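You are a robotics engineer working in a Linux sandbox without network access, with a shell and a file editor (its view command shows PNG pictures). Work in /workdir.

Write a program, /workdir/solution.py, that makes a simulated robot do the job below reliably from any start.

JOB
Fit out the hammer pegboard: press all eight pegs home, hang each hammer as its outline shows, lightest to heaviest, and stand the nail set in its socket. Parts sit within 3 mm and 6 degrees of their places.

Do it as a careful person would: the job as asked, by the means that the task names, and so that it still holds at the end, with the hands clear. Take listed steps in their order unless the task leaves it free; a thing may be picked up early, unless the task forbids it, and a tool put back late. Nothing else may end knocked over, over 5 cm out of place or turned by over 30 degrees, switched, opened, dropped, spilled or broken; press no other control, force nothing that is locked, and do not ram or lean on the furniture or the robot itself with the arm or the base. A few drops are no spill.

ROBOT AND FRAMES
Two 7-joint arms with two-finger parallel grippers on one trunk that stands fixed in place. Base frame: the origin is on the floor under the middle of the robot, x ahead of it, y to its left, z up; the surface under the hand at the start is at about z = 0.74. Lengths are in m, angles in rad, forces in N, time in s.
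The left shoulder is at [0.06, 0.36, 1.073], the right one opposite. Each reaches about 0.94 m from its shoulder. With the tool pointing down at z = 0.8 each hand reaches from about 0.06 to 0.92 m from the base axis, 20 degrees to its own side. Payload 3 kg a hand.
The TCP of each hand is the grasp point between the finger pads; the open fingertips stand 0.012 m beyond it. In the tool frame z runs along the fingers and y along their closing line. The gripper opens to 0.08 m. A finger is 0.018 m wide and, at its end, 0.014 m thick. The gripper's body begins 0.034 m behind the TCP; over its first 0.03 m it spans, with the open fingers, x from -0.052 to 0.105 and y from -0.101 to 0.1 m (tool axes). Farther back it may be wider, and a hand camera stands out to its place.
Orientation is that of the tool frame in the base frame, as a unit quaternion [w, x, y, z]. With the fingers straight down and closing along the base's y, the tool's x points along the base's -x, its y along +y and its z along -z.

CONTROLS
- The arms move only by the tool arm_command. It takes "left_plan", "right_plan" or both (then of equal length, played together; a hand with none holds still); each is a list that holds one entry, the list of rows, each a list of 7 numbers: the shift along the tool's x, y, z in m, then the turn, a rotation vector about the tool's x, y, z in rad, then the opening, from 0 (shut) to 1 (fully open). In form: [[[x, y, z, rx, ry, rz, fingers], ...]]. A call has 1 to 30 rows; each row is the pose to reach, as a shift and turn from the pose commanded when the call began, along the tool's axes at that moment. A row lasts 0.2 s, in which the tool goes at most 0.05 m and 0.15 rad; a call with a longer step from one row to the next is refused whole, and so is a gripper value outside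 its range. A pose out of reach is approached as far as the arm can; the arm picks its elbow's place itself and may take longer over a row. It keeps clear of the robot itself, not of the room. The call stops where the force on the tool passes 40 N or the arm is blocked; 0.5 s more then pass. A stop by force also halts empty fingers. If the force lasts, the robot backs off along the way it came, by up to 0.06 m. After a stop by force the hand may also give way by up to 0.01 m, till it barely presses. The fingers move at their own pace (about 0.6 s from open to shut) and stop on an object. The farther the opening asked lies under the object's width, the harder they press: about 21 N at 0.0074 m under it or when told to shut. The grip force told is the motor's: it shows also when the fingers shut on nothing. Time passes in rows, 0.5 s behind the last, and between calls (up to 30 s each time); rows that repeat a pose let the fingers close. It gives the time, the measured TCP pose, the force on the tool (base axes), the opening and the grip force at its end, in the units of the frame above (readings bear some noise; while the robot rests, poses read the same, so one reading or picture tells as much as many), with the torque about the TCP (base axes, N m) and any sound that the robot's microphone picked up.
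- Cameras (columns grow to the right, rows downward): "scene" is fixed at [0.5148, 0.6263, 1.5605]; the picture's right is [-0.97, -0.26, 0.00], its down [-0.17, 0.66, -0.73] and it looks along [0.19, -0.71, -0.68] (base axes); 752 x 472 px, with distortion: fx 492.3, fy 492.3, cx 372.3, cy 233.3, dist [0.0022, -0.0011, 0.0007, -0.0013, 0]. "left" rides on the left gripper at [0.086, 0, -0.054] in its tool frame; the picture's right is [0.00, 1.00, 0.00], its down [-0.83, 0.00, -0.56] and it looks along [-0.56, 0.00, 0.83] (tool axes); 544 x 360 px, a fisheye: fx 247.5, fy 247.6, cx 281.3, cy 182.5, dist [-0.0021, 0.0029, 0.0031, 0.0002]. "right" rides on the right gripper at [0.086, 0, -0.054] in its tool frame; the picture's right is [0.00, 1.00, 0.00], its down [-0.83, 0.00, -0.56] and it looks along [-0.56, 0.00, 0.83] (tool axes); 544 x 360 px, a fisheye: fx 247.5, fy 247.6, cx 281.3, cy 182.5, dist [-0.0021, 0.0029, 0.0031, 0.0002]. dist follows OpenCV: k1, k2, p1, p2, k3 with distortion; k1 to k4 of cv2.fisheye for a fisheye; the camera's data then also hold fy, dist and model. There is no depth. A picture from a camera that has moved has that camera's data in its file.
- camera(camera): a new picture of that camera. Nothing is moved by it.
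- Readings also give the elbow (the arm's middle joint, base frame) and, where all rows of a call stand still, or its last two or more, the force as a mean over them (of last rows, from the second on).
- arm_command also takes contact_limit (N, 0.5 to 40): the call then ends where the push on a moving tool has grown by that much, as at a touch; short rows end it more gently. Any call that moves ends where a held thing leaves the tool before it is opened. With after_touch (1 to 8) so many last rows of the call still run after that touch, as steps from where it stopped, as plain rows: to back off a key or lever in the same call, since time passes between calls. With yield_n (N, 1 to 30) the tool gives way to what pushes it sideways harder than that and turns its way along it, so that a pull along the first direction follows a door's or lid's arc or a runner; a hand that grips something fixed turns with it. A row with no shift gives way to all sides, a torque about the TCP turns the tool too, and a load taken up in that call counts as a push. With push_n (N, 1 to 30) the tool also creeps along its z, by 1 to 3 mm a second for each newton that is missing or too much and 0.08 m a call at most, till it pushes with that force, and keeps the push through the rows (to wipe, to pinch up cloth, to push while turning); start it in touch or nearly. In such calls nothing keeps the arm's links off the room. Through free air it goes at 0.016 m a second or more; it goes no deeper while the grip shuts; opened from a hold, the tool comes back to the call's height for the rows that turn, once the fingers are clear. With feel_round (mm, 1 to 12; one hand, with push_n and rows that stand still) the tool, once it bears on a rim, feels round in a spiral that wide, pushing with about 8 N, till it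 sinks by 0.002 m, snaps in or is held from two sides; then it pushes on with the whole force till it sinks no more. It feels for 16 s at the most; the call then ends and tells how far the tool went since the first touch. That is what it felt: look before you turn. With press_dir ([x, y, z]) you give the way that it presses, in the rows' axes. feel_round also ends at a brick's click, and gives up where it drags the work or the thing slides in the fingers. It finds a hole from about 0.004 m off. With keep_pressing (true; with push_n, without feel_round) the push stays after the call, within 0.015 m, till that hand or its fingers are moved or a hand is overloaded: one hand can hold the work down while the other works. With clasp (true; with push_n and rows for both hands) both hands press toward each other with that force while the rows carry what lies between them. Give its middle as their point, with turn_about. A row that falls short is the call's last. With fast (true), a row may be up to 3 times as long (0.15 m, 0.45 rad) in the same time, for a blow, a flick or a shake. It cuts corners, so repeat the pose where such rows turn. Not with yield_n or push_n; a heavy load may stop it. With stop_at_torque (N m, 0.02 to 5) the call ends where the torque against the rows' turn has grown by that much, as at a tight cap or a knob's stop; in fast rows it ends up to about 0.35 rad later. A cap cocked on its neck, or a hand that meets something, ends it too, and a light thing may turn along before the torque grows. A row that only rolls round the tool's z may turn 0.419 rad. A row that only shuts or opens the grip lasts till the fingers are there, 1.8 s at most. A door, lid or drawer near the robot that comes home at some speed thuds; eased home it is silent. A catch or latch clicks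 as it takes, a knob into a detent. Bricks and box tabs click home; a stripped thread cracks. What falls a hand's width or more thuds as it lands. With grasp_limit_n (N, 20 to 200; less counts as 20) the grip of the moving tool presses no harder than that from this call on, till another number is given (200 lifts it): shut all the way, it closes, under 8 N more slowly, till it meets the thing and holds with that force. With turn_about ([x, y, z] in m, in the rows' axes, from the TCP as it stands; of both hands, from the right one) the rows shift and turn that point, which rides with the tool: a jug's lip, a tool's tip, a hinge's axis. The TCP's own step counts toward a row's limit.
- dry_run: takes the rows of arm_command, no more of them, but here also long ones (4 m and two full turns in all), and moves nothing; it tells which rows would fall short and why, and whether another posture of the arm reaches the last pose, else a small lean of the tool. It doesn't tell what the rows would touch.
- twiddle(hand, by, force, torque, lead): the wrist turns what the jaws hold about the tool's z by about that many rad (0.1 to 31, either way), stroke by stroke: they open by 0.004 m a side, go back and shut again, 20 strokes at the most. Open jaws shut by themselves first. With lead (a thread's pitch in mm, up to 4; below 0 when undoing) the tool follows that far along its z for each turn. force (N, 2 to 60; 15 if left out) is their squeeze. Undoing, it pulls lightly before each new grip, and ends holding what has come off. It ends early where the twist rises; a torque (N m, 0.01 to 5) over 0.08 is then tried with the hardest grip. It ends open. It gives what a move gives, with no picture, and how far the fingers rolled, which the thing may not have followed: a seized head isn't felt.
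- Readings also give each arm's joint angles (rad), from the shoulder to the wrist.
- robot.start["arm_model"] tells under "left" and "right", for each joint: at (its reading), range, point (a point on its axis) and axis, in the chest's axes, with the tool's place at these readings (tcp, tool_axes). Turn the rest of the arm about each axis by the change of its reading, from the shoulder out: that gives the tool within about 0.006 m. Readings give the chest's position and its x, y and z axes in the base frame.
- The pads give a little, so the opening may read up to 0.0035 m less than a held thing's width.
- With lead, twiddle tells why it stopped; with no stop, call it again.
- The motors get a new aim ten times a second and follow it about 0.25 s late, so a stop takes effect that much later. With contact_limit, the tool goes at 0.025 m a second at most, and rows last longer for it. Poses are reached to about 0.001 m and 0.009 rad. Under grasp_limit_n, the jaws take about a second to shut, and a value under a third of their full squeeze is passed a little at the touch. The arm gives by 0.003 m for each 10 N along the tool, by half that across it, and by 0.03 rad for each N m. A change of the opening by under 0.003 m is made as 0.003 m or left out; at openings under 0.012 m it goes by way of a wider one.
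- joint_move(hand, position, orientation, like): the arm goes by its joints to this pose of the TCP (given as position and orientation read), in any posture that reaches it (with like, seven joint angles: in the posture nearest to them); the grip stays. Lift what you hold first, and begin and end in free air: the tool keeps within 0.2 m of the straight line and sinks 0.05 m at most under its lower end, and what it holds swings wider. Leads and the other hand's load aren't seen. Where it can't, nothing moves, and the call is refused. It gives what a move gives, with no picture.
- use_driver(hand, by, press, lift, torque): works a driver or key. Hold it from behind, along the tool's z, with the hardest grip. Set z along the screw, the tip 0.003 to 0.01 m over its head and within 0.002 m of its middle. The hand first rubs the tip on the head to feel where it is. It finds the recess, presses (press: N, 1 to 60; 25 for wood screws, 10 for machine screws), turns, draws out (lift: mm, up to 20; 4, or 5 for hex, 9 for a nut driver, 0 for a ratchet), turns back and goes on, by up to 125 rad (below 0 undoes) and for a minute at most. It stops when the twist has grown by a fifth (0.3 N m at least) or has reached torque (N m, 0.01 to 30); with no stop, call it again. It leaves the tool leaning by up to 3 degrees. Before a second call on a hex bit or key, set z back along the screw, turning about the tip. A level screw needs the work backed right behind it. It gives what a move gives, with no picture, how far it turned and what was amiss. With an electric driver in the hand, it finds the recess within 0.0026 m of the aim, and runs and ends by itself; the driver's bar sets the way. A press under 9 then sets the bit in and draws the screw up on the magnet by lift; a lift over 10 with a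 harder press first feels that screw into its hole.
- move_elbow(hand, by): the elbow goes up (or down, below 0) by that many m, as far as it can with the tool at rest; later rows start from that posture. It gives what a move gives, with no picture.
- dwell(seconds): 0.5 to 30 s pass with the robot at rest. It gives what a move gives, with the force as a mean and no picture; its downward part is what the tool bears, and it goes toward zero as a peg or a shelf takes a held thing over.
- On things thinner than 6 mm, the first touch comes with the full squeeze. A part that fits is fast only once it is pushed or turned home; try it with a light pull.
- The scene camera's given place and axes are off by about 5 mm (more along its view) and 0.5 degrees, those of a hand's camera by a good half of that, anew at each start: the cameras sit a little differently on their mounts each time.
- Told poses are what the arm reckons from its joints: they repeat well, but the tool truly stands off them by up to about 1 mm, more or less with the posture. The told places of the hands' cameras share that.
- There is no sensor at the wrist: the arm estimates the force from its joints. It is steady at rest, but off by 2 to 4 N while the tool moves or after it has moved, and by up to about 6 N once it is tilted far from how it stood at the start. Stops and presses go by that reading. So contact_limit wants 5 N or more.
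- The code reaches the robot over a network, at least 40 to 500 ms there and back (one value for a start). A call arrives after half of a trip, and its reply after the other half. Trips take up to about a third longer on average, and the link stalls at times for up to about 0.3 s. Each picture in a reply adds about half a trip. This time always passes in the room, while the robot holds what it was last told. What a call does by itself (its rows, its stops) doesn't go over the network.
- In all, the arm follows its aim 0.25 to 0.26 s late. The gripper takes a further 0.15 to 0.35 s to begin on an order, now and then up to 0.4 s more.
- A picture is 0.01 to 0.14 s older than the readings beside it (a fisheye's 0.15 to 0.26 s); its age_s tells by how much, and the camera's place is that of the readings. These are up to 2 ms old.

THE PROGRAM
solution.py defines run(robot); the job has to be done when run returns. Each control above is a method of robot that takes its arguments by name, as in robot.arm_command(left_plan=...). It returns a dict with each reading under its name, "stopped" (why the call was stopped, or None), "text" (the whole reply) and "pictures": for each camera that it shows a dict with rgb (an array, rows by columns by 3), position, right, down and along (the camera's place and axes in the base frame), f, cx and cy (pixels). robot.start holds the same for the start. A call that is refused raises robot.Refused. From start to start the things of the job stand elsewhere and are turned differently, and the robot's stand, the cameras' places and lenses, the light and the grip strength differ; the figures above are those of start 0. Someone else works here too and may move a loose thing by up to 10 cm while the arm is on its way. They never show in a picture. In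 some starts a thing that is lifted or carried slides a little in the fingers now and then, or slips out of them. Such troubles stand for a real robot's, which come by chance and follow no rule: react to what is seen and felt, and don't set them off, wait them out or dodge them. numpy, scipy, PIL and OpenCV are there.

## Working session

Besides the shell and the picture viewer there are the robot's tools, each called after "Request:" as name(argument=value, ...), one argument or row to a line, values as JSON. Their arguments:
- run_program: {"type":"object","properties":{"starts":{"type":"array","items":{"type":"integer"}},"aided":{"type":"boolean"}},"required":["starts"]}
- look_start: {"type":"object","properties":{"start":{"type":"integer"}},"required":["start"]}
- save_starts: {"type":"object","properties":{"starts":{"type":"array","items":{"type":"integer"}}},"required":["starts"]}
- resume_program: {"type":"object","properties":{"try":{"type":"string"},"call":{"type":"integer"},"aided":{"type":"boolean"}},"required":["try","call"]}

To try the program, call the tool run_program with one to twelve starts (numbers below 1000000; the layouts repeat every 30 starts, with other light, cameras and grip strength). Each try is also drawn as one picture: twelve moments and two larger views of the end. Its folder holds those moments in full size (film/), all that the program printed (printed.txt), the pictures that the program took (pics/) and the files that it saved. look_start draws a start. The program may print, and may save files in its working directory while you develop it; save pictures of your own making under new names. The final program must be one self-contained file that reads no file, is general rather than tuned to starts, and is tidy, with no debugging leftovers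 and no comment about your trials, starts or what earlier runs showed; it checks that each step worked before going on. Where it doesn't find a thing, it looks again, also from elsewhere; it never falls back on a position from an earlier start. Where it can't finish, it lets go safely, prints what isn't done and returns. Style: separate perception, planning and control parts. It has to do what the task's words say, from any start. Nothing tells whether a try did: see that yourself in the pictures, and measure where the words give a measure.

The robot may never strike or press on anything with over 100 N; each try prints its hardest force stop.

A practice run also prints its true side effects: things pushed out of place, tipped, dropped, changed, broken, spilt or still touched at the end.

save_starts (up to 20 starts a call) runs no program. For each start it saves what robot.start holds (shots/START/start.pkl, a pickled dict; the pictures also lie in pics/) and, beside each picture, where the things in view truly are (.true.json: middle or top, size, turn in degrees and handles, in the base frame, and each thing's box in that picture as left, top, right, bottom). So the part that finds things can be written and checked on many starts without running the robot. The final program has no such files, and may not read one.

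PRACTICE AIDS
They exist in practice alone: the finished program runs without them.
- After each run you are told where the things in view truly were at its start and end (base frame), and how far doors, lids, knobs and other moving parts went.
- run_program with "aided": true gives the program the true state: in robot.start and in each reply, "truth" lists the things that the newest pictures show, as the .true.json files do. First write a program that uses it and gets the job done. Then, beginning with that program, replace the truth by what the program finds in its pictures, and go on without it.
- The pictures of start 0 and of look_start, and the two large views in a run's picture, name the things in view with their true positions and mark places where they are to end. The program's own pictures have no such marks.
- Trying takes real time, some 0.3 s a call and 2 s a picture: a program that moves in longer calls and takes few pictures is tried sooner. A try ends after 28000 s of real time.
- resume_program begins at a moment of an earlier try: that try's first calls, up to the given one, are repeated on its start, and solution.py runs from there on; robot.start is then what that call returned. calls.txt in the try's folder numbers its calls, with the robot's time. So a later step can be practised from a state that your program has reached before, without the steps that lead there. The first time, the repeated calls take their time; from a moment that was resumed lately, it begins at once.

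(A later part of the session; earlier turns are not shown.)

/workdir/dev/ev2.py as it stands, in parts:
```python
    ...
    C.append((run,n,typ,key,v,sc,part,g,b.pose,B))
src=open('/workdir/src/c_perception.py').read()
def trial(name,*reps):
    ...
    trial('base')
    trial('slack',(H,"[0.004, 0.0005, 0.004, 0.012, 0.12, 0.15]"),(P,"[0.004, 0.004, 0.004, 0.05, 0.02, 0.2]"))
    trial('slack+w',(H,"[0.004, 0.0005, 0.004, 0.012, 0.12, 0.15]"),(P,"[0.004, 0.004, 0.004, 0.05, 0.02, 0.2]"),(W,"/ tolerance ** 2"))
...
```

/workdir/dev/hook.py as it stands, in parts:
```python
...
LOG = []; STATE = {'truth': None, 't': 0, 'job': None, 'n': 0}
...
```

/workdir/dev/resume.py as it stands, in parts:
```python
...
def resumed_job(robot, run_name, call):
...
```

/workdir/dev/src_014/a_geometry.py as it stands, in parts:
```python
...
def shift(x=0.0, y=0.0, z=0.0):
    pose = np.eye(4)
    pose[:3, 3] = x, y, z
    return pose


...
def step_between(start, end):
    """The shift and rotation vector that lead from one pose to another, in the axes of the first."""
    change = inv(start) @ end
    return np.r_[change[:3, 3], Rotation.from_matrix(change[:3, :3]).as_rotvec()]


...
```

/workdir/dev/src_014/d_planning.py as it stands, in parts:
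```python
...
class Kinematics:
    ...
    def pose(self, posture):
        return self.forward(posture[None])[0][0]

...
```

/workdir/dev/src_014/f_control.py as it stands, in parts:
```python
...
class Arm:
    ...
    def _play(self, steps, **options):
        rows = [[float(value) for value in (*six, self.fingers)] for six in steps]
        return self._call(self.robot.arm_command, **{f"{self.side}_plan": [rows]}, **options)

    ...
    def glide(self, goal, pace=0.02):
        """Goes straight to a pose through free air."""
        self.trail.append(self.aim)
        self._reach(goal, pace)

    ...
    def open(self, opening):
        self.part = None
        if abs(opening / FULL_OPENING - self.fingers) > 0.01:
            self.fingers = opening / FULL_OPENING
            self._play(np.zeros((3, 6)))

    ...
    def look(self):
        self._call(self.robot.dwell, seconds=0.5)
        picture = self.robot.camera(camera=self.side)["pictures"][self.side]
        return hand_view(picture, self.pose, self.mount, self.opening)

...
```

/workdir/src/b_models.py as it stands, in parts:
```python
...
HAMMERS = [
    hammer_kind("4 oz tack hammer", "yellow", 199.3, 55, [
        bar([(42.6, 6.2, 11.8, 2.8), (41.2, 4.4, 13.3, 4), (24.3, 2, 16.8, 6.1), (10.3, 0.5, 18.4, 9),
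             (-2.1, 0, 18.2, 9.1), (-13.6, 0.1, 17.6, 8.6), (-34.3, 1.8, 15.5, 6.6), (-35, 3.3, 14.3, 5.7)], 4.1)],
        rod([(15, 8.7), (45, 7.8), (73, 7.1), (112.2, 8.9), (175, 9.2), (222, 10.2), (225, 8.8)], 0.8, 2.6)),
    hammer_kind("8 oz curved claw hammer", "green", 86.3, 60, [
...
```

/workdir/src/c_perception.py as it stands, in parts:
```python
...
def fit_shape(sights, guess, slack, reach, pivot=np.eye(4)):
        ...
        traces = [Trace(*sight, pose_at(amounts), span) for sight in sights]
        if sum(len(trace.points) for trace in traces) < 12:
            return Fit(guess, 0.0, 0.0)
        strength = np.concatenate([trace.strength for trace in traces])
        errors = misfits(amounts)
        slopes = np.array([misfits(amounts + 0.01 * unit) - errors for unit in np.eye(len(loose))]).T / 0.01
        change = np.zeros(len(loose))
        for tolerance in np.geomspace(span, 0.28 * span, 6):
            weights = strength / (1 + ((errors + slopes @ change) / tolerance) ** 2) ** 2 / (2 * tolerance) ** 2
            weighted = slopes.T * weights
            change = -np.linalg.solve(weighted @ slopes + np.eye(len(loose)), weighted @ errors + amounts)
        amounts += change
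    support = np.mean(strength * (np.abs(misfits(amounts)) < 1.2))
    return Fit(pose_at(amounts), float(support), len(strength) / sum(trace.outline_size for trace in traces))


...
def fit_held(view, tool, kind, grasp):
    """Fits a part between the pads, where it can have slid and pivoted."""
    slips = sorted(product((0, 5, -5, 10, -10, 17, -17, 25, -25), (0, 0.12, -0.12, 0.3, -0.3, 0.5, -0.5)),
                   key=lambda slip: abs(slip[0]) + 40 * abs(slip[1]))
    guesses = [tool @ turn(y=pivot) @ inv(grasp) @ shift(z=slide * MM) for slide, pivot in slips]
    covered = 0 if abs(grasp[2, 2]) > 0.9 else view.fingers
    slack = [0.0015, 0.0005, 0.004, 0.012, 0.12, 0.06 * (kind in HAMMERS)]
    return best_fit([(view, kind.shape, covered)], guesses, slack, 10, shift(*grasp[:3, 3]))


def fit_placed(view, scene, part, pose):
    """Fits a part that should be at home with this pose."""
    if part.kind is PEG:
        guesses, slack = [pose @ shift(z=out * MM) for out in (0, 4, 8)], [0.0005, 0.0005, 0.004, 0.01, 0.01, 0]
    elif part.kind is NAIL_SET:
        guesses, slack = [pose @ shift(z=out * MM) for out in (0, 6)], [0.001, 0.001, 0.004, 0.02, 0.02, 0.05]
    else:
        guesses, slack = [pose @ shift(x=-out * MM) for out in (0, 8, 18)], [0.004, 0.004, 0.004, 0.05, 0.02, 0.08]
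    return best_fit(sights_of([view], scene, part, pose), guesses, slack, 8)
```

```bash
cd /workdir; cat dev/hook.py dev/resume.py dev/mk.sh dev/mkx.sh dev/sb.sh dev/show.sh dev/ev.py dev/ev1.py; ls runs/014_start1
```

```text
# ---------------- dev hook ----------------
import pickle, time, traceback
np.set_printoptions(precision=1, suppress=True, linewidth=200)
LOG = []; STATE = {'truth': None, 't': 0, 'job': None, 'n': 0}
class Spy:
    def __init__(s, r): s.r = r; s.start = r.start; s.Refused = r.Refused
    def __getattr__(s, name):
        def call(**kw):
            rep = getattr(s.r, name)(**kw); STATE['n'] += 1
            if rep.get('truth') and name == 'camera': STATE['truth'] = rep['truth']
            STATE['t'] = rep.get('t', STATE['t'])
            LOG.append((name, kw, {k: v for k, v in rep.items() if k != 'arm_model'}))
            h = kw.get('hand') or ('left' if 'left_plan' in kw else 'right' if 'right_plan' in kw else None)
            snd = [l for l in rep.get('text', '').split('\n') if 'sound' in l or 'microph' in l or 'heard' in l]
            if h:
                x = {k: v for k, v in kw.items() if k in ('contact_limit', 'push_n', 'feel_round')}
                e = '' if name != 'joint_move' else ' dq %.2f' % np.abs(np.array(kw['like']) - rep[h + '_joint angles']).max()
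                print(f"  #{STATE['n']} t={STATE['t']:.0f} {name[:5]} {h[0]} {np.array(rep[h+'_position'])*1000} F{rep[h+'_wrist_force']} o{rep[h+'_opening']*1000:.1f} {x or ''}{e} {(rep['stopped'] or '').split(';')[0].split('hand): ')[-1][:150]} {snd or ''}")
            elif snd: print('  sound', snd)
            return rep
        return call
def truth_pose(kind, near):
    key = {'walnut': 'peg', 'red': 'nail set'}.get(kind.badge, kind.badge)
    P = kind.shape.points; c = (P.min(0) + P.max(0)) / 2; mine = placed(near, c)
    T = [t for t in STATE['truth'] or [] if key in t['name'] and 'board' not in t['name']]
    if not T: return ''
    t = min(T, key=lambda t: norm(np.array(t['centre']) - mine))
    return f"err {(mine - t['centre'])*1000} truth {np.array(t['centre'])*1000} yaw {t['yaw']} tilt {t['tilt']}"
def wrap(name, show):
    f = globals()[name]
    def g(*a, **k):
        t = time.process_time(); r = f(*a, **k); print(f'{name} {show(r, *a)} ({time.process_time()-t:.1f}s)'); return r
    globals()[name] = g
fs = lambda f: f's={f.support:.2f} v={f.visible:.2f}'
wrap('fit_board', lambda f, *a: f'{fs(f)} {f.pose[:3,3]*1000} yaw {np.degrees(f.pose[1,0]):.2f}')
wrap('search_resting', lambda f, v, sc, p: f'{p.kind.badge} {fs(f)} ' + (truth_pose(p.kind, f.pose) if f.pose is not None else ''))
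wrap('fit_held', lambda f, v, tool, k, g: f'{k.badge} {fs(f)} moved {step_between(tool@inv(g)@shift(*g[:3,3]), f.pose@shift(*g[:3,3]))*[1e3,1e3,1e3,57.3,57.3,57.3]} {truth_pose(k, f.pose)}')
wrap('fit_placed', lambda f, v, sc, p, pose: f'{p.kind.badge} {fs(f)} off {step_between(pose, f.pose)*[1e3,1e3,1e3,57.3,57.3,57.3]} {truth_pose(p.kind, f.pose)}')
wrap('plan_fetch', lambda r, *a: r and f'{r[0].side} {r[1].part.kind.badge} cost {r[1].cost:.2f}')
wrap('plan_relay', lambda r, *a: r and f'{r[0].side} cost {r[1].cost:.2f}')
_update = Job.update
def update(self, views, parts):
    old = [p.pose for p in parts]; _update(self, views, parts)
    print('seen', STATE.pop('fr', ''))
    for k, (part, o) in enumerate(zip(parts, old)):
        d = None if o is None or part.pose is None else step_between(o, part.pose)*[1e3,1e3,1e3,57.3,57.3,57.3]
        if k == 0 or d is None or abs(d).max() > 5: print('update', part.kind.badge, 'LOST' if part.pose is None else 'FOUND' if d is None else d, '' if part.pose is None else truth_pose(part.kind, part.pose))
Job.update = update
_gap = Planner.gap
def gap(self, p):
    g = _gap(self, p)
    if __import__('sys')._getframe(1).f_code.co_name != 'ranked': print(f'gap {g*1000:.1f}')
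    return g
Planner.gap = gap
_fr = fit_resting
def fit_resting(views, scene, part, guess, reach):
    f = _fr(views, scene, part, guess, reach)
    if reach == 12: STATE.setdefault('fr', []).append(f'{part.kind.badge[:2]} {f.support:.2f}/{f.visible:.2f}')
    return f
_run = run
def run(robot):
    STATE['truth'] = robot.start.get('truth')
    try: _run(Spy(robot))
    except Exception: traceback.print_exc(file=__import__('sys').stdout)
    pickle.dump((robot.start, LOG), open('log.pkl', 'wb'))
    print('calls', STATE['n'], 't', STATE['t'], 'cpu', time.process_time())

# ---------------- resume support ----------------
import glob
def true_part_pose(kind, t, board):
    P = kind.shape.points; c = (P.min(0) + P.max(0)) / 2
    if t['tilt'] < 45: return shift(*t['centre']) @ turn(z=np.radians(t['yaw'] + 90) * (kind is not PEG)) @ shift(*-c)
    return shift(*t['centre']) @ turn(z=np.radians(t['yaw'] + 90)) @ LYING @ turn(y=np.radians(t['tilt'] - 90)) @ shift(*-c)
def resumed_job(robot, run_name, call):
    S, L = pickle.load(open(glob.glob(f'/workdir/runs/{run_name}/log.pkl')[0], 'rb'))
    spy = Spy(robot); now = robot.start; spy.start = S
    job = Job(spy)
    pegs = np.array([t['centre'] for t in S['truth'] if 'peg' in t['name'] and 'board' not in t['name']])
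    board = shift(pegs[:, 0].min() + 0.248, (pegs[:, 1].min() + pegs[:, 1].max()) / 2, 0.74); job.set_board(board)
    for arm in job.arms:
        arm._note(now); arm.aim = arm.pose; arm.fingers = min(arm.opening / FULL_OPENING, 1)
    known = {}
    for rep in [S] + [r for _, _, r in L[:call]]:
        for t in rep.get('truth') or []:
            known[t['name']] = t
            if 'peg' in t['name'] and t['tilt'] > 80 and t['centre'][0] > board[0, 3] - 0.03:
                known[int(np.argmin(abs(HOLES[:, 1] + board[1, 3] - t['centre'][1])))] = t
    for k, peg in enumerate(job.pegs):
        if k in known: peg.home, peg.done, peg.pose = PEG_HOMES[k], True, board @ PEG_HOMES[k]
    for part in job.tools:
        t = next(t for n, t in known.items() if isinstance(n, str) and {'red': 'nail set'}.get(part.kind.badge, part.kind.badge) in n)
        part.pose = true_part_pose(part.kind, t, board)
        if t['tilt'] < 45: part.home, part.done = part.kind.home, True
    STATE['n'] = 0
    return job, spy
def finish(robot, S):
    pickle.dump((S, LOG), open('log.pkl', 'wb')); print('calls', STATE['n'], 't', STATE['t'], 'cpu', time.process_time())
def camera_passage(target, yaw, pitch, span, over, opening=FULL_OPENING):
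    along = turn(z=yaw) @ turn(y=pitch)      # x axis: the view
    tilt = np.arctan2(0.56, 0.83)
    tool = along @ turn(y=np.pi / 2) @ turn(z=np.pi * over) @ turn(y=tilt)
    tool[:3, 3] = target - span * along[:3, 0] - tool[:3, :3] @ CAMERA_PLACE
    return Passage([tool], opening)
#!/bin/sh
cd /workdir; cat src/[a-z]_*.py > solution.py
[ "$1" = final ] || cat dev/hook.py >> solution.py
python3 -m py_compile solution.py && wc -l solution.py
#!/bin/sh
cd /workdir; cat src/[a-z]_*.py dev/hook.py dev/resume.py dev/$1 > solution.py; python3 -m py_compile solution.py
#!/bin/sh
# setbacks of runs
for d in /workdir/runs/$1*; do echo "== $d"; awk '/^  #/{n=$1} /^(peg [0-9]|[0-9]+ oz|nail set|last look|finding|clearing|Not done|Done|Traceback|calls)/{print n, $0} /LOST|FOUND|thud|passed its limit|left the/{if(n!="")print n, substr($0,1,170)}' $d/printed.txt | uniq -f1 -c | cut -c5-200; done
#!/bin/sh
awk -v a=$2 -v b=$3 '/^  #/{n=substr($1,2)+0} n>=a&&n<=b' /workdir/runs/$1/printed.txt | cut -c1-${4:-190} | sed "s/  */ /g; s/{'contact_limit': \([0-9.]*\)}/CL\1/; s/the force on the tool changed by as much as was asked/TOUCH/; s/ dq 0.0.//" | uniq
exec(open('/workdir/dev/T.py').read())
import re
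def tpose(kind,t):
    P=kind.shape.points; c=(P.min(0)+P.max(0))/2
    if t['tilt']<45: return shift(*t['centre'])@turn(z=np.radians(t['yaw']+90))@shift(*-c)
    return true_pose(kind,t)
def cen(kind,pose): P=kind.shape.points; return placed(pose,(P.min(0)+P.max(0))/2)
def scene_of(v,B):
    parts={}
    for t in v.truth or []:
        if 'hammer peg' in t['name']:
            if t['tilt']>80 and t['centre'][0]>B[0,3]-0.027:
                k=int(np.argmin(abs(HOLES[:,1]+B[1,3]-t['centre'][1]))); p=Part(PEG,B@PEG_HOMES[k],PEG_HOMES[k],True)
            else: k=100+len(parts); p=Part(PEG,shift(*t['centre'])@(shift(z=0.036) if t['tilt']<45 else turn(y=-np.pi/2)@shift(z=0.036)))
            p.t=t; parts[k]=p
        for key,kind in KINDS.items():
            if ('nail set' if key=='nail' else key) in t['name']:
                p=Part(kind,tpose(kind,t)); p.t=t; parts[key]=p
                if t['tilt']<45 and t['centre'][0]>B[0,3]-0.045: p.home,p.done=kind.home,True
    return Scene(B,list(parts.values())),parts
def marks(run,pat):
    n=0; out=[]
    for l in open(glob.glob(f'/workdir/runs/{run}/printed.txt')[0]):
        if l.startswith('  #'): n=int(l.split()[0][1:])
        m=re.match(pat,l)
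        if m: out.append((n+2,m))
    return out
RUNS=['013_start3','014_start0','014_start1','014_start2','014_start11']
U=np.array([1e3,1e3,1e3,57.3,57.3,57.3])
exec(open('/workdir/dev/ev.py').read())
res={}
for run in RUNS:
    S,L,V=runviews(run); B=truth(int(run.split('start')[1]))['board']
    for n,m in marks(run,r'fit_(held|placed) (\w+)'):
        if n not in V: continue
        v=V[n]; sc,parts=scene_of(v,B); key=m[2]
        if key=='walnut':
            c=[p for p in parts.values() if p.kind is PEG and p.t['tilt']>45]
            if not c: continue
            part=min(c,key=lambda p:abs(placed(inv(v.tool),p.t['centre'])[:2]).sum())
        else: part=parts.get({'red':'nail'}.get(key,key))
        if part is None or (key!='walnut' and part.t['tilt']>45): continue
        if m[1]=='held':
            sc.parts.remove(part)
            if key=='walnut': gs=[grasp_at(PEG_GRIP_DEPTH,END_ON+t) for t in (0,0.12,-0.12,0.24,-0.24)]; g=min(gs,key=lambda g:abs((v.tool@inv(g))[:3,2]-[-1,0,0]).sum()); part.home=None
            elif key=='red': g=min([g for g,_ in nail_set_grasps(0.016)],key=lambda g:-(v.tool@inv(g))[2,2])
            else: g=min([g for g,_ in hanging_grasps(part.kind)],key=lambda g:-(v.tool@inv(g))[2,2])
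            t=time.time(); f=fit_held(v,v.tool,part.kind,g); t=time.time()-t; v.fingers|=v.cover(part.shape,f.pose,4); b=fit_board([v],sc,0.003,8)
        else:
            if part.home is None: continue
            part.done=False; b=fit_board([v],sc,0.003,8); t=time.time(); f=fit_placed(v,sc,part,b.pose@part.home); t=time.time()-t
        rel=B@inv(b.pose)@f.pose; e=(cen(part.kind,rel)-part.t['centre'])*1000
        yaw=np.degrees(np.arctan2(-rel[0,1],rel[1,1]))-(part.t['yaw']+90) if key!='walnut' else 0
        res.setdefault((m[1],key),[]).append(np.r_[f.support,b.support,e,yaw,step_between(B,b.pose@shift(*(inv(B)@part.pose)[:3,3])@inv(shift(*(inv(B)@part.pose)[:3,3])))[5]*57.3,(placed(b.pose@inv(B),part.pose[:3,3])-part.pose[:3,3])*1000,t])
        if len(sys.argv)>1 and key in sys.argv[1:]: print(run,n,m[1],key,res[m[1],key][-1].round(2),'rel',(step_between(part.kind.home,inv(B)@rel)*U).round(1) if key!='walnut' else '')
print('sup bsup | ex ey ez eyaw | byaw bx by bz | t')
for k,r in sorted(res.items()): r=np.array(r); print(k,len(r),'\n  ',r.mean(0).round(2),'\n  ',r.std(0).round(2),'min',r[:,0].min().round(2))
calls.txt
film
film.png
log.pkl
pics
printed.txt
solution.py
```

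```bash
cd /workdir; cp -r src dev/src_015; cat dev/T.py; python3 dev/ev1.py > /tmp/ev1_before.txt 2>&1; cat /tmp/ev1_before.txt
```

```text
import sys,pickle,json,glob,time
for f in sorted(glob.glob('/workdir/src/[a-z]_*.py')): exec(compile(open(f).read(),f,'exec'))
np.set_printoptions(precision=4,suppress=True,linewidth=200)
def start(s): return pickle.load(open(f'/workdir/shots/{s}/start.pkl','rb'))
def save(n,im): cv2.imwrite(f'/workdir/view/{n}.png',np.clip(im,0,255).astype(np.uint8)[:,:,::-1])
def toolpose(S,h):
    q=S[h+'_orientation']; T=shift(*S[h+'_position']); T[:3,:3]=Rotation.from_quat([q[1],q[2],q[3],q[0]]).as_matrix(); return T
MOUNT0=shift(0.0861,0,-0.0542); MOUNT0[:3,:3]=Rotation.from_matrix(np.array([[0,1,0],[-0.8268,0,-0.5625],[-0.5625,0,0.8268]]).T).as_matrix()
def truth(s):
    T={}
    for f in glob.glob(f'/workdir/shots/{s}/pics/*.true.json'):
        d=json.load(open(f)); d=d if isinstance(d,list) else d.get('things',d)
        for t in d: T.setdefault(t['name'],[]).append(t)
    pegs=np.array([t['centre'] for t in T['hammer peg']]); T['board']=shift(pegs[:,0].min()+0.248,(pegs[:,1].min()+pegs[:,1].max())/2,0.74); return T
LYING=turn(y=np.pi/2)
def true_pose(kind,t):
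    P=kind.shape.points; c=(P.min(0)+P.max(0))/2
    return shift(*t['centre'])@turn(z=np.radians(t['yaw']+90))@LYING@turn(y=np.radians(t['tilt']-90))@shift(*-c)
def overlay(view,items,box=None,k=3,gamma=0.8):
    if box is None:
        uv=np.vstack([view.pixels(placed(p,s.points)) for s,p in items]); box=np.r_[np.maximum(uv.min(0)-12,0),np.minimum(uv.max(0)+12,view.rgb.shape[1::-1])].astype(int)
    im=cv2.resize(view.rgb[box[1]:box[3],box[0]:box[2]],None,fx=k,fy=k,interpolation=cv2.INTER_CUBIC); im=np.ascontiguousarray(255*(np.clip(im,0,255)/255)**gamma).astype(np.uint8)
    for s,p in items:
        _,uv,n,_=silhouette(view,s,p)
        for u in (uv-box[:2]+0.5)*k-0.5: cv2.circle(im,tuple(np.int32(u*8)),6,(0,255,255),-1,cv2.LINE_AA,3)
    return im
def tile(ims,n,w=None,h=None):
    w=w or max(i.shape[1] for i in ims); h=h or max(i.shape[0] for i in ims); out=np.zeros((h*((len(ims)+n-1)//n),w*n,3),np.uint8)
    for k,i in enumerate(ims):
        f=min(1,w/i.shape[1],h/i.shape[0]); i=cv2.resize(i,None,fx=f,fy=f,interpolation=cv2.INTER_AREA)[:h,:w]; out[k//n*h:k//n*h+i.shape[0],k%n*w:k%n*w+i.shape[1]]=i
    return out
def logviews(run,s):
    S=start(s); M={h:calibrate_mount(S['pictures'][h],MOUNT0) for h in('left','right')}
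    out=[]
    for tag,h,p,R,tr in pickle.load(open(f'/workdir/runs/{run}/log.pkl','rb')):
        v=View(p,told_camera_pose(p)) if h=='scene' else hand_view(p,toolpose(R,h),M[h],R[h+'_opening'])
        v.tag,v.hand,v.read,v.truth=tag,h,R,tr; v.tool=None if h=='scene' else toolpose(R,h); out.append(v)
    return out
KINDS=dict(zip(['yellow','green','black','white','nail'],HAMMERS+[NAIL_SET]))
def ortho(v,frame,xr,yr,res,grid=0.01,gamma=0.8):
    # picture: columns along -y, rows along -x of the frame
    xs=np.arange(xr[1],xr[0],-res); ys=np.arange(yr[1],yr[0],-res); X,Y=np.meshgrid(xs,ys,indexing='ij'); P=placed(frame,np.stack([X,Y,0*X],-1))
    vs=v if isinstance(v,list) else [v]
    im=np.mean([cv2.remap(w.rgb,np.float32(w.pixels(P)),None,cv2.INTER_CUBIC) for w in vs],0); im=np.ascontiguousarray(255*(np.clip(im,0,255)/255)**gamma).astype(np.uint8)
    for t in np.arange(np.ceil(yr[0]/grid)*grid,yr[1],grid):
        u=int((yr[1]-t)/res); cv2.line(im,(u,0),(u,6),(0,0,255)); cv2.putText(im,f'{t*1000:.0f}',(u-10,16),0,0.33,(0,0,255))
    for t in np.arange(np.ceil(xr[0]/grid)*grid,xr[1],grid):
        u=int((xr[1]-t)/res); cv2.line(im,(0,u),(6,u),(0,0,255)); cv2.putText(im,f'{t*1000:.0f}',(8,u+3),0,0.33,(0,0,255))
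    return im
def runviews(run):
    import os
    S,L=pickle.load(open(glob.glob(f'/workdir/runs/{run}*/log.pkl')[0],'rb'))
    M={h:calibrate_mount(S['pictures'][h],inv(toolpose(S,h))@told_camera_pose(S['pictures'][h])) for h in('left','right')}
    out={}; R=S
    for i,(n,kw,r) in enumerate(L):
        if 'left_position' in r and n!='camera': R=r
        if n=='camera':
            h=kw['camera']; p=r['pictures'][h]
            v=View(p,told_camera_pose(p)) if h=='scene' else hand_view(p,toolpose(R,h),M[h],R[h+'_opening'])
            v.hand,v.read,v.truth=h,R,r.get('truth'); v.tool=None if h=='scene' else toolpose(R,h); out[i+1]=v
    return S,L,out
sup bsup | ex ey ez eyaw | byaw bx by bz | t
('held', 'black') 5 
   [ 0.9   0.92  0.3   0.67 -0.16 -0.16  0.02  0.36  0.97  0.51  0.21] 
   [0.02 0.05 0.69 0.94 0.35 0.4  0.22 0.14 1.71 0.48 0.11] min 0.87
('held', 'green') 21 
   [ 0.88  0.91 -0.25  1.1   0.03  0.11  0.08  0.22  0.49  0.41  0.11] 
   [0.01 0.03 0.61 0.36 0.31 0.26 0.16 0.2  1.38 0.51 0.09] min 0.86
('held', 'red') 4 
   [ 0.98  0.94  0.1  -0.07  0.77 -0.07  0.03  0.61  1.28 -0.65  0.06] 
   [0.02 0.04 0.77 0.09 0.57 1.09 0.12 0.73 0.45 0.44 0.  ] min 0.94
('held', 'walnut') 44 
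   [ 0.91  0.92 -0.25 -0.12  0.23  0.    0.08  0.46  0.06  0.31  0.11] 
   [0.08 0.08 1.86 0.53 0.4  0.   0.24 0.4  0.84 0.58 0.39] min 0.64
('held', 'white') 3 
   [ 0.94  0.9  -0.44  0.1   0.24 -0.53  0.    0.52  0.55  0.13  0.16] 
   [0.01 0.05 2.37 0.32 0.59 0.26 0.09 0.35 0.15 0.83 0.06] min 0.93
('held', 'yellow') 18 
   [ 0.93  0.94 -0.18 -0.12  0.74  0.48  0.02  0.05  0.21  0.24  0.07] 
   [0.04 0.04 4.22 0.44 0.6  1.31 0.15 0.25 0.51 0.72 0.01] min 0.83
('placed', 'black') 13 
   [ 0.95  0.93 -0.42  0.95  0.57 -0.56  0.08  0.13  0.53 -0.34  0.06] 
   [0.02 0.03 0.57 0.33 0.48 0.42 0.23 0.74 1.22 0.92 0.01] min 0.91
('placed', 'green') 28 
   [ 0.96  0.92  0.16  1.01  0.3   0.32 -0.03  0.3   0.46  0.34  0.06] 
   [0.04 0.03 0.87 0.6  1.09 0.75 0.22 0.24 1.22 0.9  0.01] min 0.74
('placed', 'red') 10 
   [ 0.86  0.94 -0.64 -0.15 -0.25 -1.63  0.06  0.64  0.23 -0.35  0.03] 
   [0.09 0.04 0.68 0.58 1.63 7.71 0.25 1.46 1.01 0.57 0.01] min 0.64
('placed', 'walnut') 41 
   [ 0.99  0.96 -0.27 -0.06  0.17  0.    0.05  0.59  0.29  0.4   0.03] 
   [0.02 0.03 0.82 0.54 0.4  0.   0.19 0.42 0.75 0.6  0.  ] min 0.88
('placed', 'white') 6 
   [ 0.95  0.91 -0.24 -0.07  1.91 -0.85  0.01  0.06  0.34 -1.27  0.05] 
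   [0.04 0.02 0.48 0.15 0.5  0.81 0.14 0.41 0.52 0.43 0.01] min 0.89
('placed', 'yellow') 25 
   [0.97 0.93 1.28 0.64 0.71 1.36 0.02 0.07 0.17 0.09 0.05] 
   [0.02 0.04 1.12 0.36 0.56 3.47 0.18 0.39 0.54 1.03 0.01] min 0.93
```

```bash
cd /workdir; python3 - <<'E'
import re
p='src/c_perception.py'; s=open(p).read()
s=s.replace("** 2 / (2 * tolerance) ** 2","** 2 / tolerance ** 2")
s=s.replace("""    slack = [0.0015, 0.0005, 0.004, 0.012, 0.12, 0.06 * (kind in HAMMERS)]
""","""    slack = [0.004, 0.0005, 0.004, 0.012, 0.12, 0.15] if kind in HAMMERS else [0.0015, 0.0005, 0.004, 0.012, 0.12, 0]
""")
s=s.replace("[0.004, 0.004, 0.004, 0.05, 0.02, 0.08]","[0.004, 0.004, 0.004, 0.05, 0.02, 0.2]")
open(p,'w').write(s)
E
python3 dev/ev1.py; python3 dev/ev1.py yellow | head -50
```

```text
sup bsup | ex ey ez eyaw | byaw bx by bz | t
('held', 'black') 5 
   [ 0.9   0.92  0.27  0.64 -0.07 -0.14  0.03  0.16  1.01  0.45  0.2 ] 
   [0.02 0.05 0.7  0.97 0.4  0.42 0.25 0.12 1.73 0.55 0.09] min 0.87
('held', 'green') 21 
   [ 0.88  0.91 -0.09  1.07  0.11  0.04  0.07  0.07  0.47  0.35  0.1 ] 
   [0.02 0.03 0.6  0.38 0.31 0.25 0.15 0.23 1.38 0.48 0.08] min 0.85
('held', 'red') 4 
   [ 0.99  0.94 -0.04 -0.07  0.84 -0.1   0.06  0.61  1.3  -0.71  0.05] 
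   [0.02 0.05 0.81 0.09 1.01 1.07 0.14 0.79 0.49 0.72 0.  ] min 0.95
('held', 'walnut') 44 
   [ 0.91  0.92 -0.12 -0.1   0.26  0.    0.2   0.3  -0.01  0.28  0.1 ] 
   [0.07 0.08 1.5  0.8  0.38 0.   0.37 0.55 0.99 0.57 0.36] min 0.67
('held', 'white') 3 
   [ 0.94  0.91  0.77  0.2  -0.05 -0.63  0.    0.41  0.53  0.21  0.12] 
   [0.01 0.05 0.45 0.43 0.32 0.12 0.13 0.37 0.12 0.81 0.08] min 0.93
('held', 'yellow') 18 
   [ 0.95  0.94  0.61 -0.05  0.8   0.08 -0.01 -0.06  0.25  0.13  0.06] 
   [0.02 0.04 2.21 0.39 0.51 0.28 0.15 0.22 0.52 0.71 0.01] min 0.92
('placed', 'black') 13 
   [ 0.95  0.92 -0.38  0.98  0.57 -0.52  0.07 -0.04  0.54 -0.4   0.05] 
   [0.02 0.04 0.6  0.32 0.5  0.48 0.23 0.74 1.2  1.02 0.01] min 0.9
('placed', 'green') 28 
   [ 0.96  0.92  0.58  0.91  0.13  0.92 -0.05  0.21  0.47  0.35  0.05] 
   [0.05 0.03 0.91 0.59 0.9  2.69 0.22 0.2  1.16 0.96 0.01] min 0.73
('placed', 'red') 10 
   [ 0.86  0.94 -0.58 -0.18 -0.3  -2.04  0.07  0.5   0.27 -0.51  0.03] 
   [0.09 0.04 0.84 0.64 1.62 7.78 0.24 1.45 1.01 0.56 0.01] min 0.66
('placed', 'walnut') 41 
   [ 0.99  0.96 -0.24 -0.05  0.17  0.    0.06  0.51  0.32  0.36  0.03] 
   [0.02 0.03 0.7  0.5  0.38 0.   0.22 0.41 0.76 0.61 0.  ] min 0.91
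('placed', 'white') 6 
   [ 0.95  0.91  0.43 -0.1   1.87 -0.12 -0.01 -0.03  0.27 -1.3   0.05] 
   [0.03 0.03 1.12 0.13 0.63 1.08 0.15 0.46 0.46 0.49 0.01] min 0.9
('placed', 'yellow') 25 
   [ 0.97  0.93  1.85  0.74  0.57  0.91 -0.01  0.03  0.2   0.11  0.05] 
   [0.02 0.04 1.39 0.38 0.72 2.17 0.18 0.41 0.48 1.14 0.01] min 0.93
013_start3 245 held yellow [ 0.95  0.99  1.84  0.31 -0.09  0.26 -0.16 -0.33  0.41  0.29  0.05] rel [-81.5   0.3   5.4  -0.1  -1.2   0.3]
013_start3 253 placed yellow [ 0.96  0.98  2.56  0.51  0.51  1.34 -0.17 -0.38  0.25  0.77  0.03] rel [ 3.4 -1.3 -0.   0.4 -0.7  1.3]
014_start0 270 held yellow [ 0.96  0.94 -0.72 -0.24  0.44  0.15  0.04  0.29  0.11  0.38  0.05] rel [-82.6   0.8   7.9  -0.1  -0.5   0.2]
014_start0 278 placed yellow [1.   0.93 1.74 1.15 0.76 1.82 0.14 0.45 0.45 1.18 0.05] rel [ 1.6  0.3  0.2  0.4 -1.2  1.8]
014_start0 289 held yellow [ 0.95  0.93  1.51  0.44  0.73 -0.18  0.09  0.05 -0.05  0.25  0.07] rel [-81.3   0.1   9.2   0.1  -0.5  -0.2]
014_start0 297 placed yellow [1.   0.92 1.48 0.63 0.68 0.08 0.12 0.25 0.36 0.87 0.06] rel [ 1.6 -0.1  0.1  0.3 -0.6  1.1]
014_start0 308 held yellow [ 0.98  0.94  0.76 -0.28  0.53  0.31  0.08 -0.25  0.23  0.16  0.07] rel [-83.1   0.3  10.    0.2  -0.5   0.3]
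014_start0 316 placed yellow [0.99 0.93 3.18 0.4  0.67 2.   0.17 0.19 0.65 0.9  0.06] rel [ 1.9 -0.3  0.1  0.3 -1.3  2. ]
014_start0 327 held yellow [ 0.96  0.93  1.3  -0.4   0.29  0.22  0.08  0.06  0.29  0.17  0.08] rel [-82.2   0.5   9.8  -0.   -0.3   0.2]
014_start0 335 placed yellow [ 0.98  0.93  2.94  0.36  0.69  2.23  0.15 -0.14  0.4   0.66  0.05] rel [ 1.9  0.2  0.1  0.5 -1.2  3.2]
014_start0 346 held yellow [ 0.96  0.93  1.62 -0.08  0.71 -0.33  0.18 -0.23  0.2   0.32  0.07] rel [-82.4   0.7   9.2  -0.4  -0.6   0.7]
014_start0 354 placed yellow [ 0.97  0.92  3.    0.69  0.68  1.37  0.16 -0.23  0.55  0.88  0.04] rel [ 1.5  0.5  0.1  0.5 -1.4  2.4]
014_start0 365 held yellow [ 0.97  0.95  1.98  0.43  0.75 -0.35  0.14 -0.19  0.3   0.22  0.05] rel [-81.    1.1   9.3  -0.4  -0.6   0.7]
014_start0 373 placed yellow [0.99 0.92 2.65 0.98 0.76 0.33 0.13 0.08 0.47 0.71 0.03] rel [ 1.3  0.8  0.2  0.6 -1.3  1.3]
014_start0 384 held yellow [ 0.97  0.94  1.6   0.28  0.79 -0.23  0.07 -0.18  0.15  0.21  0.05] rel [-81.8   0.6   9.3  -0.2  -0.3   0.8]
014_start0 392 placed yellow [ 0.97  0.92  1.56  0.48  0.69  0.8   0.14 -0.17  0.5   0.87  0.03] rel [ 1.8  0.3  0.1  0.5 -0.5  1.8]
014_start0 621 placed yellow [ 0.99  0.95  0.47  0.71  0.22  0.14 -0.17  0.51 -0.33 -0.24  0.05] rel [ 1.9  1.  -0.3  0.3  0.1  1.1]
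014_start0 633 placed yellow [ 0.99  0.94  0.92  0.66 -0.03  0.   -0.14  0.3  -0.32 -0.37  0.05] rel [ 2.4  1.1 -0.5  0.2  0.1  1. ]
014_start0 645 placed yellow [ 0.99  0.95  0.68  0.57  0.15  0.31 -0.12  0.17 -0.66 -0.14  0.03] rel [ 2.   0.9 -0.4  0.3  0.1  1.3]
014_start1 251 held yellow [ 0.92  0.97  0.52 -0.16  0.7   0.42  0.08 -0.12 -0.18 -0.47  0.05] rel [-78.1  -0.2   9.2  -0.    0.1   0.4]
014_start1 259 placed yellow [0.96 0.97 3.02 0.5  0.76 0.29 0.15 0.14 0.21 0.1  0.05] rel [ 3.6 -0.2  0.2  0.3 -1.3  1.3]
014_start1 270 held yellow [ 0.94  0.98  2.23 -0.22  0.72  0.12  0.19 -0.28 -0.18 -0.37  0.07] rel [-81.    0.7   8.3  -0.5  -0.2   0.1]
014_start1 278 placed yellow [ 0.94  0.97  4.18  0.52  0.76  0.54  0.17 -0.21  0.36  0.45  0.04] rel [ 2.2 -0.1  0.2  0.3 -1.6  0.5]
014_start1 289 held yellow [ 0.95  0.98  3.01  0.36  0.99  0.42  0.18 -0.23  0.15 -0.27  0.07] rel [-81.8   0.2   8.5  -0.5  -0.5   0.4]
014_start1 297 placed yellow [0.98 0.97 1.82 0.45 0.81 2.3  0.13 0.1  0.14 0.08 0.05] rel [ 1.7  0.3  0.3  0.5 -0.7  2.3]
014_start1 610 placed yellow [ 0.98  0.84  1.27  0.74 -0.96  0.5  -0.3   0.71 -0.36 -2.36  0.05] rel [ 3.3  1.4 -1.5  0.1  0.4  0.5]
014_start2 529 held yellow [ 0.93  0.89 -5.46  0.41  0.95 -0.16 -0.09 -0.12 -0.69  0.35  0.07] rel [-70.2   1.5   5.9   0.1   5.6   3.8]
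014_start2 537 placed yellow [ 1.    0.86  1.26  1.26  1.42  1.14  0.03 -0.95 -0.31 -0.77  0.05] rel [ -1.2   1.9   0.8   1.1   0.7 -11.8]
014_start2 548 held yellow [ 0.96  0.86  2.47 -0.08  1.77  0.31 -0.13 -0.08 -0.06 -1.15  0.07] rel [-83.9   1.4   9.2   0.4  -1.8 -11.7]
014_start2 556 placed yellow [ 0.96  0.89  3.88  1.41  1.54  2.36 -0.   -0.62 -0.1  -0.87  0.05] rel [ 2.9 -0.5  1.   0.5 -1.3 -8.6]
014_start2 567 held yellow [ 0.94  0.86  1.82  0.45  1.78  0.22 -0.18 -0.19 -0.   -0.71  0.06] rel [-83.1   1.1   8.3   0.2  -0.6 -10.8]
014_start2 575 placed yellow [ 0.93  0.88  3.89  1.33  1.55  9.4  -0.06 -0.58 -0.06 -0.78  0.05] rel [ 3.5 -0.5  1.   0.4 -0.7 -1.6]
014_start2 586 held yellow [ 0.95  0.87  2.87 -0.11  1.83 -0.01 -0.18 -0.28  0.01 -0.98  0.07] rel [-82.6   1.2   9.3   0.4  -0.9 -11. ]
014_start2 594 placed yellow [ 0.93  0.85  1.84  0.87  1.71  1.14 -0.18 -0.11 -0.22 -1.18  0.05] rel [-0.6 -0.7  1.2  0.3 -0.4 -8.9]
014_start2 608 placed yellow [ 0.98  0.9   3.76  1.87 -1.6   0.82  0.38 -0.62 -0.02 -0.72  0.05] rel [ 2.3  1.  -2.1 -0.1  0.  -9.2]
014_start11 234 held yellow [ 0.92  0.97 -3.08 -0.84  0.72 -0.32 -0.15  0.47  1.25  1.72  0.07] rel [-75.   -0.4   5.   -0.3   3.6  -1.3]
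014_start11 242 placed yellow [ 0.98  0.97 -0.43  0.39  0.81 -2.65 -0.25  0.27  1.26  2.31  0.06] rel [ 2.9  1.   0.3  0.7 -0.3 -2.7]
014_start11 253 held yellow [ 0.95  0.98 -2.11 -0.49  0.58  0.07 -0.17  0.24  1.28  1.23  0.08] rel [-80.4  -0.6   9.1   0.    0.3   0.1]
014_start11 261 placed yellow [ 0.97  0.96 -0.19  0.32  0.81 -2.55 -0.2   0.4   1.15  1.81  0.06] rel [ 1.  -0.1  0.3  0.2 -0.4 -2.5]
014_start11 272 held yellow [ 0.93  0.99 -1.13 -0.6   0.17  0.6  -0.26  0.21  1.35  1.08  0.08] rel [-81.5  -0.9   8.7   0.1   0.3   0.6]
014_start11 280 placed yellow [ 0.97  0.97 -0.82  0.5   0.89 -2.09 -0.14  0.22  0.9   1.73  0.06] rel [-0.6 -0.   0.4  0.2  0.1 -2.1]
014_start11 428 placed yellow [ 0.98  0.99  0.88  0.53 -0.07  0.59 -0.22  0.55 -0.3  -1.73  0.05] rel [ 1.9  0.3 -0.6  0.   0.5  0.6]
014_start11 440 placed yellow [ 0.99  0.99  0.66  0.62 -0.02  0.48 -0.24  0.45  0.1  -1.46  0.05] rel [ 1.9  0.6 -0.5 -0.   0.5  0.5]
sup bsup | ex ey ez eyaw | byaw bx by bz | t
('held', 'black') 5 
   [ 0.9   0.92  0.27  0.64 -0.07 -0.14  0.03  0.16  1.01  0.45  0.19] 
   [0.02 0.05 0.7  0.97 0.4  0.42 0.25 0.12 1.73 0.55 0.1 ] min 0.87
('held', 'green') 21 
   [ 0.88  0.91 -0.09  1.07  0.11  0.04  0.07  0.07  0.47  0.35  0.1 ] 
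   [0.02 0.03 0.6  0.38 0.31 0.25 0.15 0.23 1.38 0.48 0.05] min 0.85
```

```bash
cd /workdir; dev/show.sh 014_start2 131 190 230; echo; dev/show.sh 014_start0 130 140 230; sed -n 136,142p runs/014_start2/calls.txt | cut -c1-300
```

```text
 #131 t=285 joint l [745.1 -32.6 974.8] F[0.6, 0.1, 1.8] o9.4 
 #132 t=287 joint l [ 756. -43.5 1001.6] F[0.7, -1.3, 2.0] o9.4 
 #133 t=288 arm_c l [ 813.5 -43.1 1001. ] F[-0.7, -1.8, 2.7] o9.4 
fit_held walnut s=0.81 v=0.82 moved [ 0.4 -0. -0.8 0.1 -0.2 -0. ] err [ 1.2 -1.5 0.9] truth [ 821. -42. 1000.] yaw 90.0 tilt 90 (0.0s)
fit_board s=0.80 v=0.21 [871. -15.9 741.1] yaw -0.20 (0.1s)
gap 11.9
 #136 t=292 arm_c l [ 822.1 -44.3 1002.5] F[-0.3, -2.3, 2.3] o9.4 
 #137 t=295 arm_c l [ 835.6 -44.3 1002. ] F[0.3, -2.8, 3.0] o9.4 CL9.0 TOUCH 
 #138 t=297 arm_c l [ 840.6 -46.8 1001.6] F[-22.8, 2.3, 5.1] o9.4 {'push_n': 28} 
fit_held walnut s=0.77 v=0.77 moved [ 0. -0. 3.7 0.2 2.6 0. ] err [ 1.6 -2. 0.4] truth [ 845. -45. 1001.] yaw 92.0 tilt 90 (0.0s)
 #141 t=302 arm_c l [ 841.7 -46.8 1001.4] F[-0.3, -1.9, 3.0] o26.3 
 #142 t=305 arm_c l [ 773.4 -43.7 1002.3] F[0.4, -2.6, 3.6] o26.3 
 #143 t=306 arm_c l [ 763. -47.1 1001.4] F[-0.3, -0.2, 3.4] o26.3 
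fit_board s=0.90 v=0.29 [870.7 -15.9 740.8] yaw -0.24 (0.2s)
fit_placed walnut s=1.00 v=1.00 off [-0.4 -0.1 4.5 0.4 -0.1 -0. ] err [-0.9 -0.6 0.5] truth [ 845. -44. 1001.] yaw 92.0 tilt 90 (0.0s)
peg 5 from the left: it doesn't sit right
 #146 t=311 arm_c l [ 763.2 -47.1 1001.1] F[-0.4, -0.7, 3.6] o0.0 
 #147 t=313 joint l [ 730. -43.3 1001.2] F[0.6, -1.7, 2.0] o0.0 
 #148 t=314 arm_c l [ 783.5 -43.7 1000.9] F[-1.2, -2.7, 2.6] o0.0 
 #149 t=319 arm_c l [ 796.6 -43.4 1001. ] F[-0.6, -3.3, 2.4] o0.0 CL9.0 TOUCH 
 #150 t=320 arm_c l [797. -45.1 999.3] F[-29.0, 5.2, 4.1] o0.0 {'push_n': 30} 
 #151 t=322 arm_c l [ 796.9 -41.3 1002.8] F[-0.3, -0.7, 3.1] o0.0 
 #152 t=323 arm_c l [ 782.5 -43.1 1000.7] F[0.8, -1.4, 3.5] o0.0 
 #153 t=326 arm_c l [ 729.1 -43.4 1000.7] F[0.6, -0.3, 2.3] o0.0 
 #154 t=328 arm_c l [ 728.6 -43.6 1000.5] F[0.5, -1.1, 2.7] o52.2 
fit_board s=0.91 v=0.34 [871.2 -16.2 741.2] yaw -0.28 (0.1s)
fit_placed walnut s=0.97 v=1.00 off [ 0.1 -0. 2.2 0.1 0.1 0. ] err [ 0.9 -0.9 1.2] truth [ 846. -44. 1001.] yaw 90.0 tilt 90 (0.0s)
plan_fetch left walnut cost 0.43 (1.0s)
 #157 t=333 arm_c l [ 728.6 -43.6 1000.5] F[0.5, -1.1, 2.5] o26.3 
 #158 t=335 joint l [720.4 -42.4 956.5] F[1.2, -0.1, 2.2] o26.3 
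 #159 t=337 joint l [712.9 -39.9 913. ] F[1.4, 2.6, 0.8] o26.3 
 #160 t=339 joint l [705.6 -38.7 870.3] F[-2.6, -0.2, -0.2] o26.3 
seen ['wa 0.86/1.00', 'ye 0.86/0.89', 'gr 0.65/0.88', 'bl 0.65/0.46', 'wh 0.91/1.00', 're 0.89/0.21']
update walnut [ 0.5 -0.7 0. 0. 0. -0. ] err [ 0.1 -0.3 -0. ] truth [706. -39. 782.] yaw -90.0 tilt 0
update black [ 0. 5.8 -7.9 -1.6 -0. 0. ] err [ -2.1 -20.5 7. ] truth [682. 272. 752.] yaw -79.0 tilt 90
gap 13.0
 #163 t=343 arm_c l [706.5 -39.1 830.3] F[-1.5, 0.4, 0.3] o26.3 
 #164 t=348 arm_c l [706.5 -39.3 789.9] F[-2.5, 1.7, -0.5] o26.3 CL9.0 
 #165 t=351 arm_c l [706.6 -39.3 790. ] F[-2.5, 1.9, -0.3] o9.4 
 #166 t=354 arm_c l [706. -39.2 874.6] F[-0.4, -0.1, -0.8] o9.4 
 #167 t=356 joint l [725. -59.2 924.4] F[0.0, -0.4, -0.6] o9.4 
 #168 t=358 joint l [741.2 -77.3 968.8] F[-1.1, 0.8, 1.9] o9.4 
 #169 t=360 joint l [ 755.3 -92.1 1007.5] F[0.3, -0.8, 3.1] o9.4 
 #170 t=362 arm_c l [ 813.2 -92.1 1007.5] F[0.3, -1.3, 1.9] o9.4 
fit_held walnut s=0.92 v=0.82 moved [ 0.3 -0. -1. 0. -0.5 -0. ] err [ 1.4 -1.2 1.1] truth [ 821. -91. 1006.] yaw 99.0 tilt 90 (0.0s)
fit_board s=0.90 v=0.17 [869.8 -15.3 740.7] yaw 0.22 (0.1s)
gap 11.9
 #173 t=365 arm_c l [ 821.1 -92.8 1007.8] F[-0.9, -1.9, 2.7] o9.4 
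 #174 t=367 arm_c l [ 826.4 -93.3 1007.2] F[-0.3, -0.4, 2.0] o9.4 CL9.0 TOUCH 
 #175 t=385 arm_c l [ 829.5 -93.9 1006.5] F[-6.2, -5.5, 7.2] o9.4 {'push_n': 12, 'feel_round': 4} 
 #176 t=387 arm_c l [ 832.5 -95.7 1006.5] F[-30.3, -0.2, 10.8] o9.4 {'push_n': 28} 
fit_held walnut s=0.62 v=0.74 moved [ 0.6 0. 6.9 0.1 1.4 -0. ] err [-0.3 -3.5 0.5] truth [ 835. -93. 1006.] yaw -79.0 tilt 91 (2.1s)
peg 6 from the left: it didn't go into its hole
 #179 t=392 arm_c l [ 831.6 -86.5 1005.5] F[-2.4, -1.3, 2.8] o9.4 
 #180 t=394 arm_c l [ 822. -93. 1008.1] F[1.1, -1.9, 2.3] o9.4 
 #181 t=395 arm_c l [ 814.2 -92. 1007.7] F[-1.2, -1.8, 3.1] o9.4 
 #182 t=398 arm_c l [ 756.7 -92.6 1007.6] F[1.6, -1.6, 3.2] o9.4 
 #183 t=399 joint l [ 761.9 -91.5 1006.9] F[1.3, 0.2, 2.8] o9.4 
 #184 t=401 arm_c l [ 819.3 -91.2 1007.7] F[-0.2, -1.6, 2.7] o9.4 
fit_held walnut s=0.77 v=0.77 moved [-0.3 -0. -1.5 0.1 6.3 -0. ] err [ 2.1 -2.2 0.6] truth [ 821. -89. 1007.] yaw -83.0 tilt 90 (0.0s)
fit_board s=0.91 v=0.16 [870.6 -15.4 740.8] yaw 0.00 (0.1s)
gap 10.8
 #187 t=404 arm_c l [ 826.8 -92.2 1007.7] F[-0.9, -0.8, 2.8] o9.4 
 #188 t=408 arm_c l [ 840.6 -94.3 1008.3] F[0.0, -1.4, 2.7] o9.4 CL9.0 TOUCH 
 #189 t=410 arm_c l [ 845.8 -94. 1008.2] F[-29.6, 7.6, 5.6] o9.4 {'push_n': 28} ['heard: snap']
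 #190 t=413 arm_c l [ 845.4 -94. 1008.4] F[-2.9, -0.6, 1.7] o26.3 

 #130 t=273 arm_c l [ 812.9 -93.6 1001.3] F[0.1, 0.7, 0.2] o9.6 
fit_held walnut s=0.89 v=0.83 moved [-0.3 0.2 -0.2 -0. 1.4 -0. ] err [ 1.6 -0.1 1.5] truth [ 819. -93. 1000.] yaw -91.0 tilt 90 (0.0s)
fit_board s=0.80 v=0.27 [870.8 -64.7 741.5] yaw 0.14 (0.1s)
gap 11.8
 #133 t=276 arm_c l [ 822.3 -94.2 1002.5] F[0.4, 0.8, -0.9] o9.6 
 #134 t=280 arm_c l [ 836. -94.1 1002.3] F[1.8, -0.8, 0.0] o9.6 CL9.0 TOUCH 
 #135 t=281 arm_c l [ 844.9 -96.5 1000.7] F[-22.7, 5.3, 0.8] o9.6 {'push_n': 28} 
 sound ['heard: snap']
fit_held walnut s=0.81 v=0.72 moved [ 0.2 -0. 4.8 -0.1 3.5 0. ] err [ 1.4 -1.2 1.4] truth [ 848. -95. 1000.] yaw -83.0 tilt 91 (0.1s)
 #138 t=286 arm_c l [ 845.7 -96.6 1000.9] F[-1.7, -0.1, 1.2] o26.4 
 #139 t=289 arm_c l [ 776.5 -93.9 1001.8] F[0.4, -0.6, 1.0] o26.4 
 #140 t=290 arm_c l [ 769.1 -97.2 1000.6] F[0.6, -0.2, 0.9] o26.4 
fit_board s=0.90 v=0.32 [871. -64.5 741.3] yaw 0.18 (0.2s)
fit_placed walnut s=1.00 v=1.00 off [ 0.1 -0.1 2.2 0.4 -0.1 -0. ] err [-1.1 0.6 1.4] truth [ 848. -94. 1001.] yaw -86.0 tilt 91 (0.0s)
plan_fetch right walnut cost 0.48 (1.0s)
136 291.9 s arm_command
137 295.1 s arm_command
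138 297.1 s arm_command
139 298.6 s dwell
140 299.0 s camera
141 301.8 s arm_command
142 304.7 s arm_command
```

```bash
cd /workdir; cat > dev/x_press.py <<'E'
def run(robot):
    job, spy = resumed_job(robot, '014_start2', 137)
    arm = job.arms[0]; arm.fingers = 0.0
    X = np.array([1.0, 0, 0]); line0 = arm.pose.copy()
    mode = open('/workdir/dev/mode').read().strip()
    def press(rows, force, **o):
        arm._play([np.r_[np.array(r) @ arm.pose[:3, :3], 0, 0, 0] for r in rows], push_n=force, press_dir=[float(v) for v in X @ arm.pose[:3, :3]], **o)
        print('   rot', step_between(line0, arm.pose)[3:] * 57.3, 'torque', LOG[-1][2]['left_torque']); arm.aim = arm.pose
    if mode == 'A':
        press(np.zeros((20, 3)), 28)
        d = (arm.pose - line0)[:3, 3] * [0, 1, 1]
        arm.glide(shift(*-d) @ arm.pose)
        press([-d * k / 6 for k in range(1, 11)], 28)
    if mode == 'C':
        press(np.zeros((15, 3)), 28, yield_n=3)
        print(LOG[-1][2]['text'])
    if mode == 'F':
        press(np.zeros((5, 3)), 28, feel_round=2)
        print(LOG[-1][2]['text'])
    arm.open(0.026); arm.glide(shift(-0.06) @ arm.pose); v = arm.look()
    print([t for t in STATE['truth'] if 'peg' in t['name'] and abs(t['centre'][1] + 0.044) < 0.005 and t['centre'][2] > 0.9])
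E
dev/mkx.sh x_press.py; echo A > dev/mode
```

```text
(no output)
```

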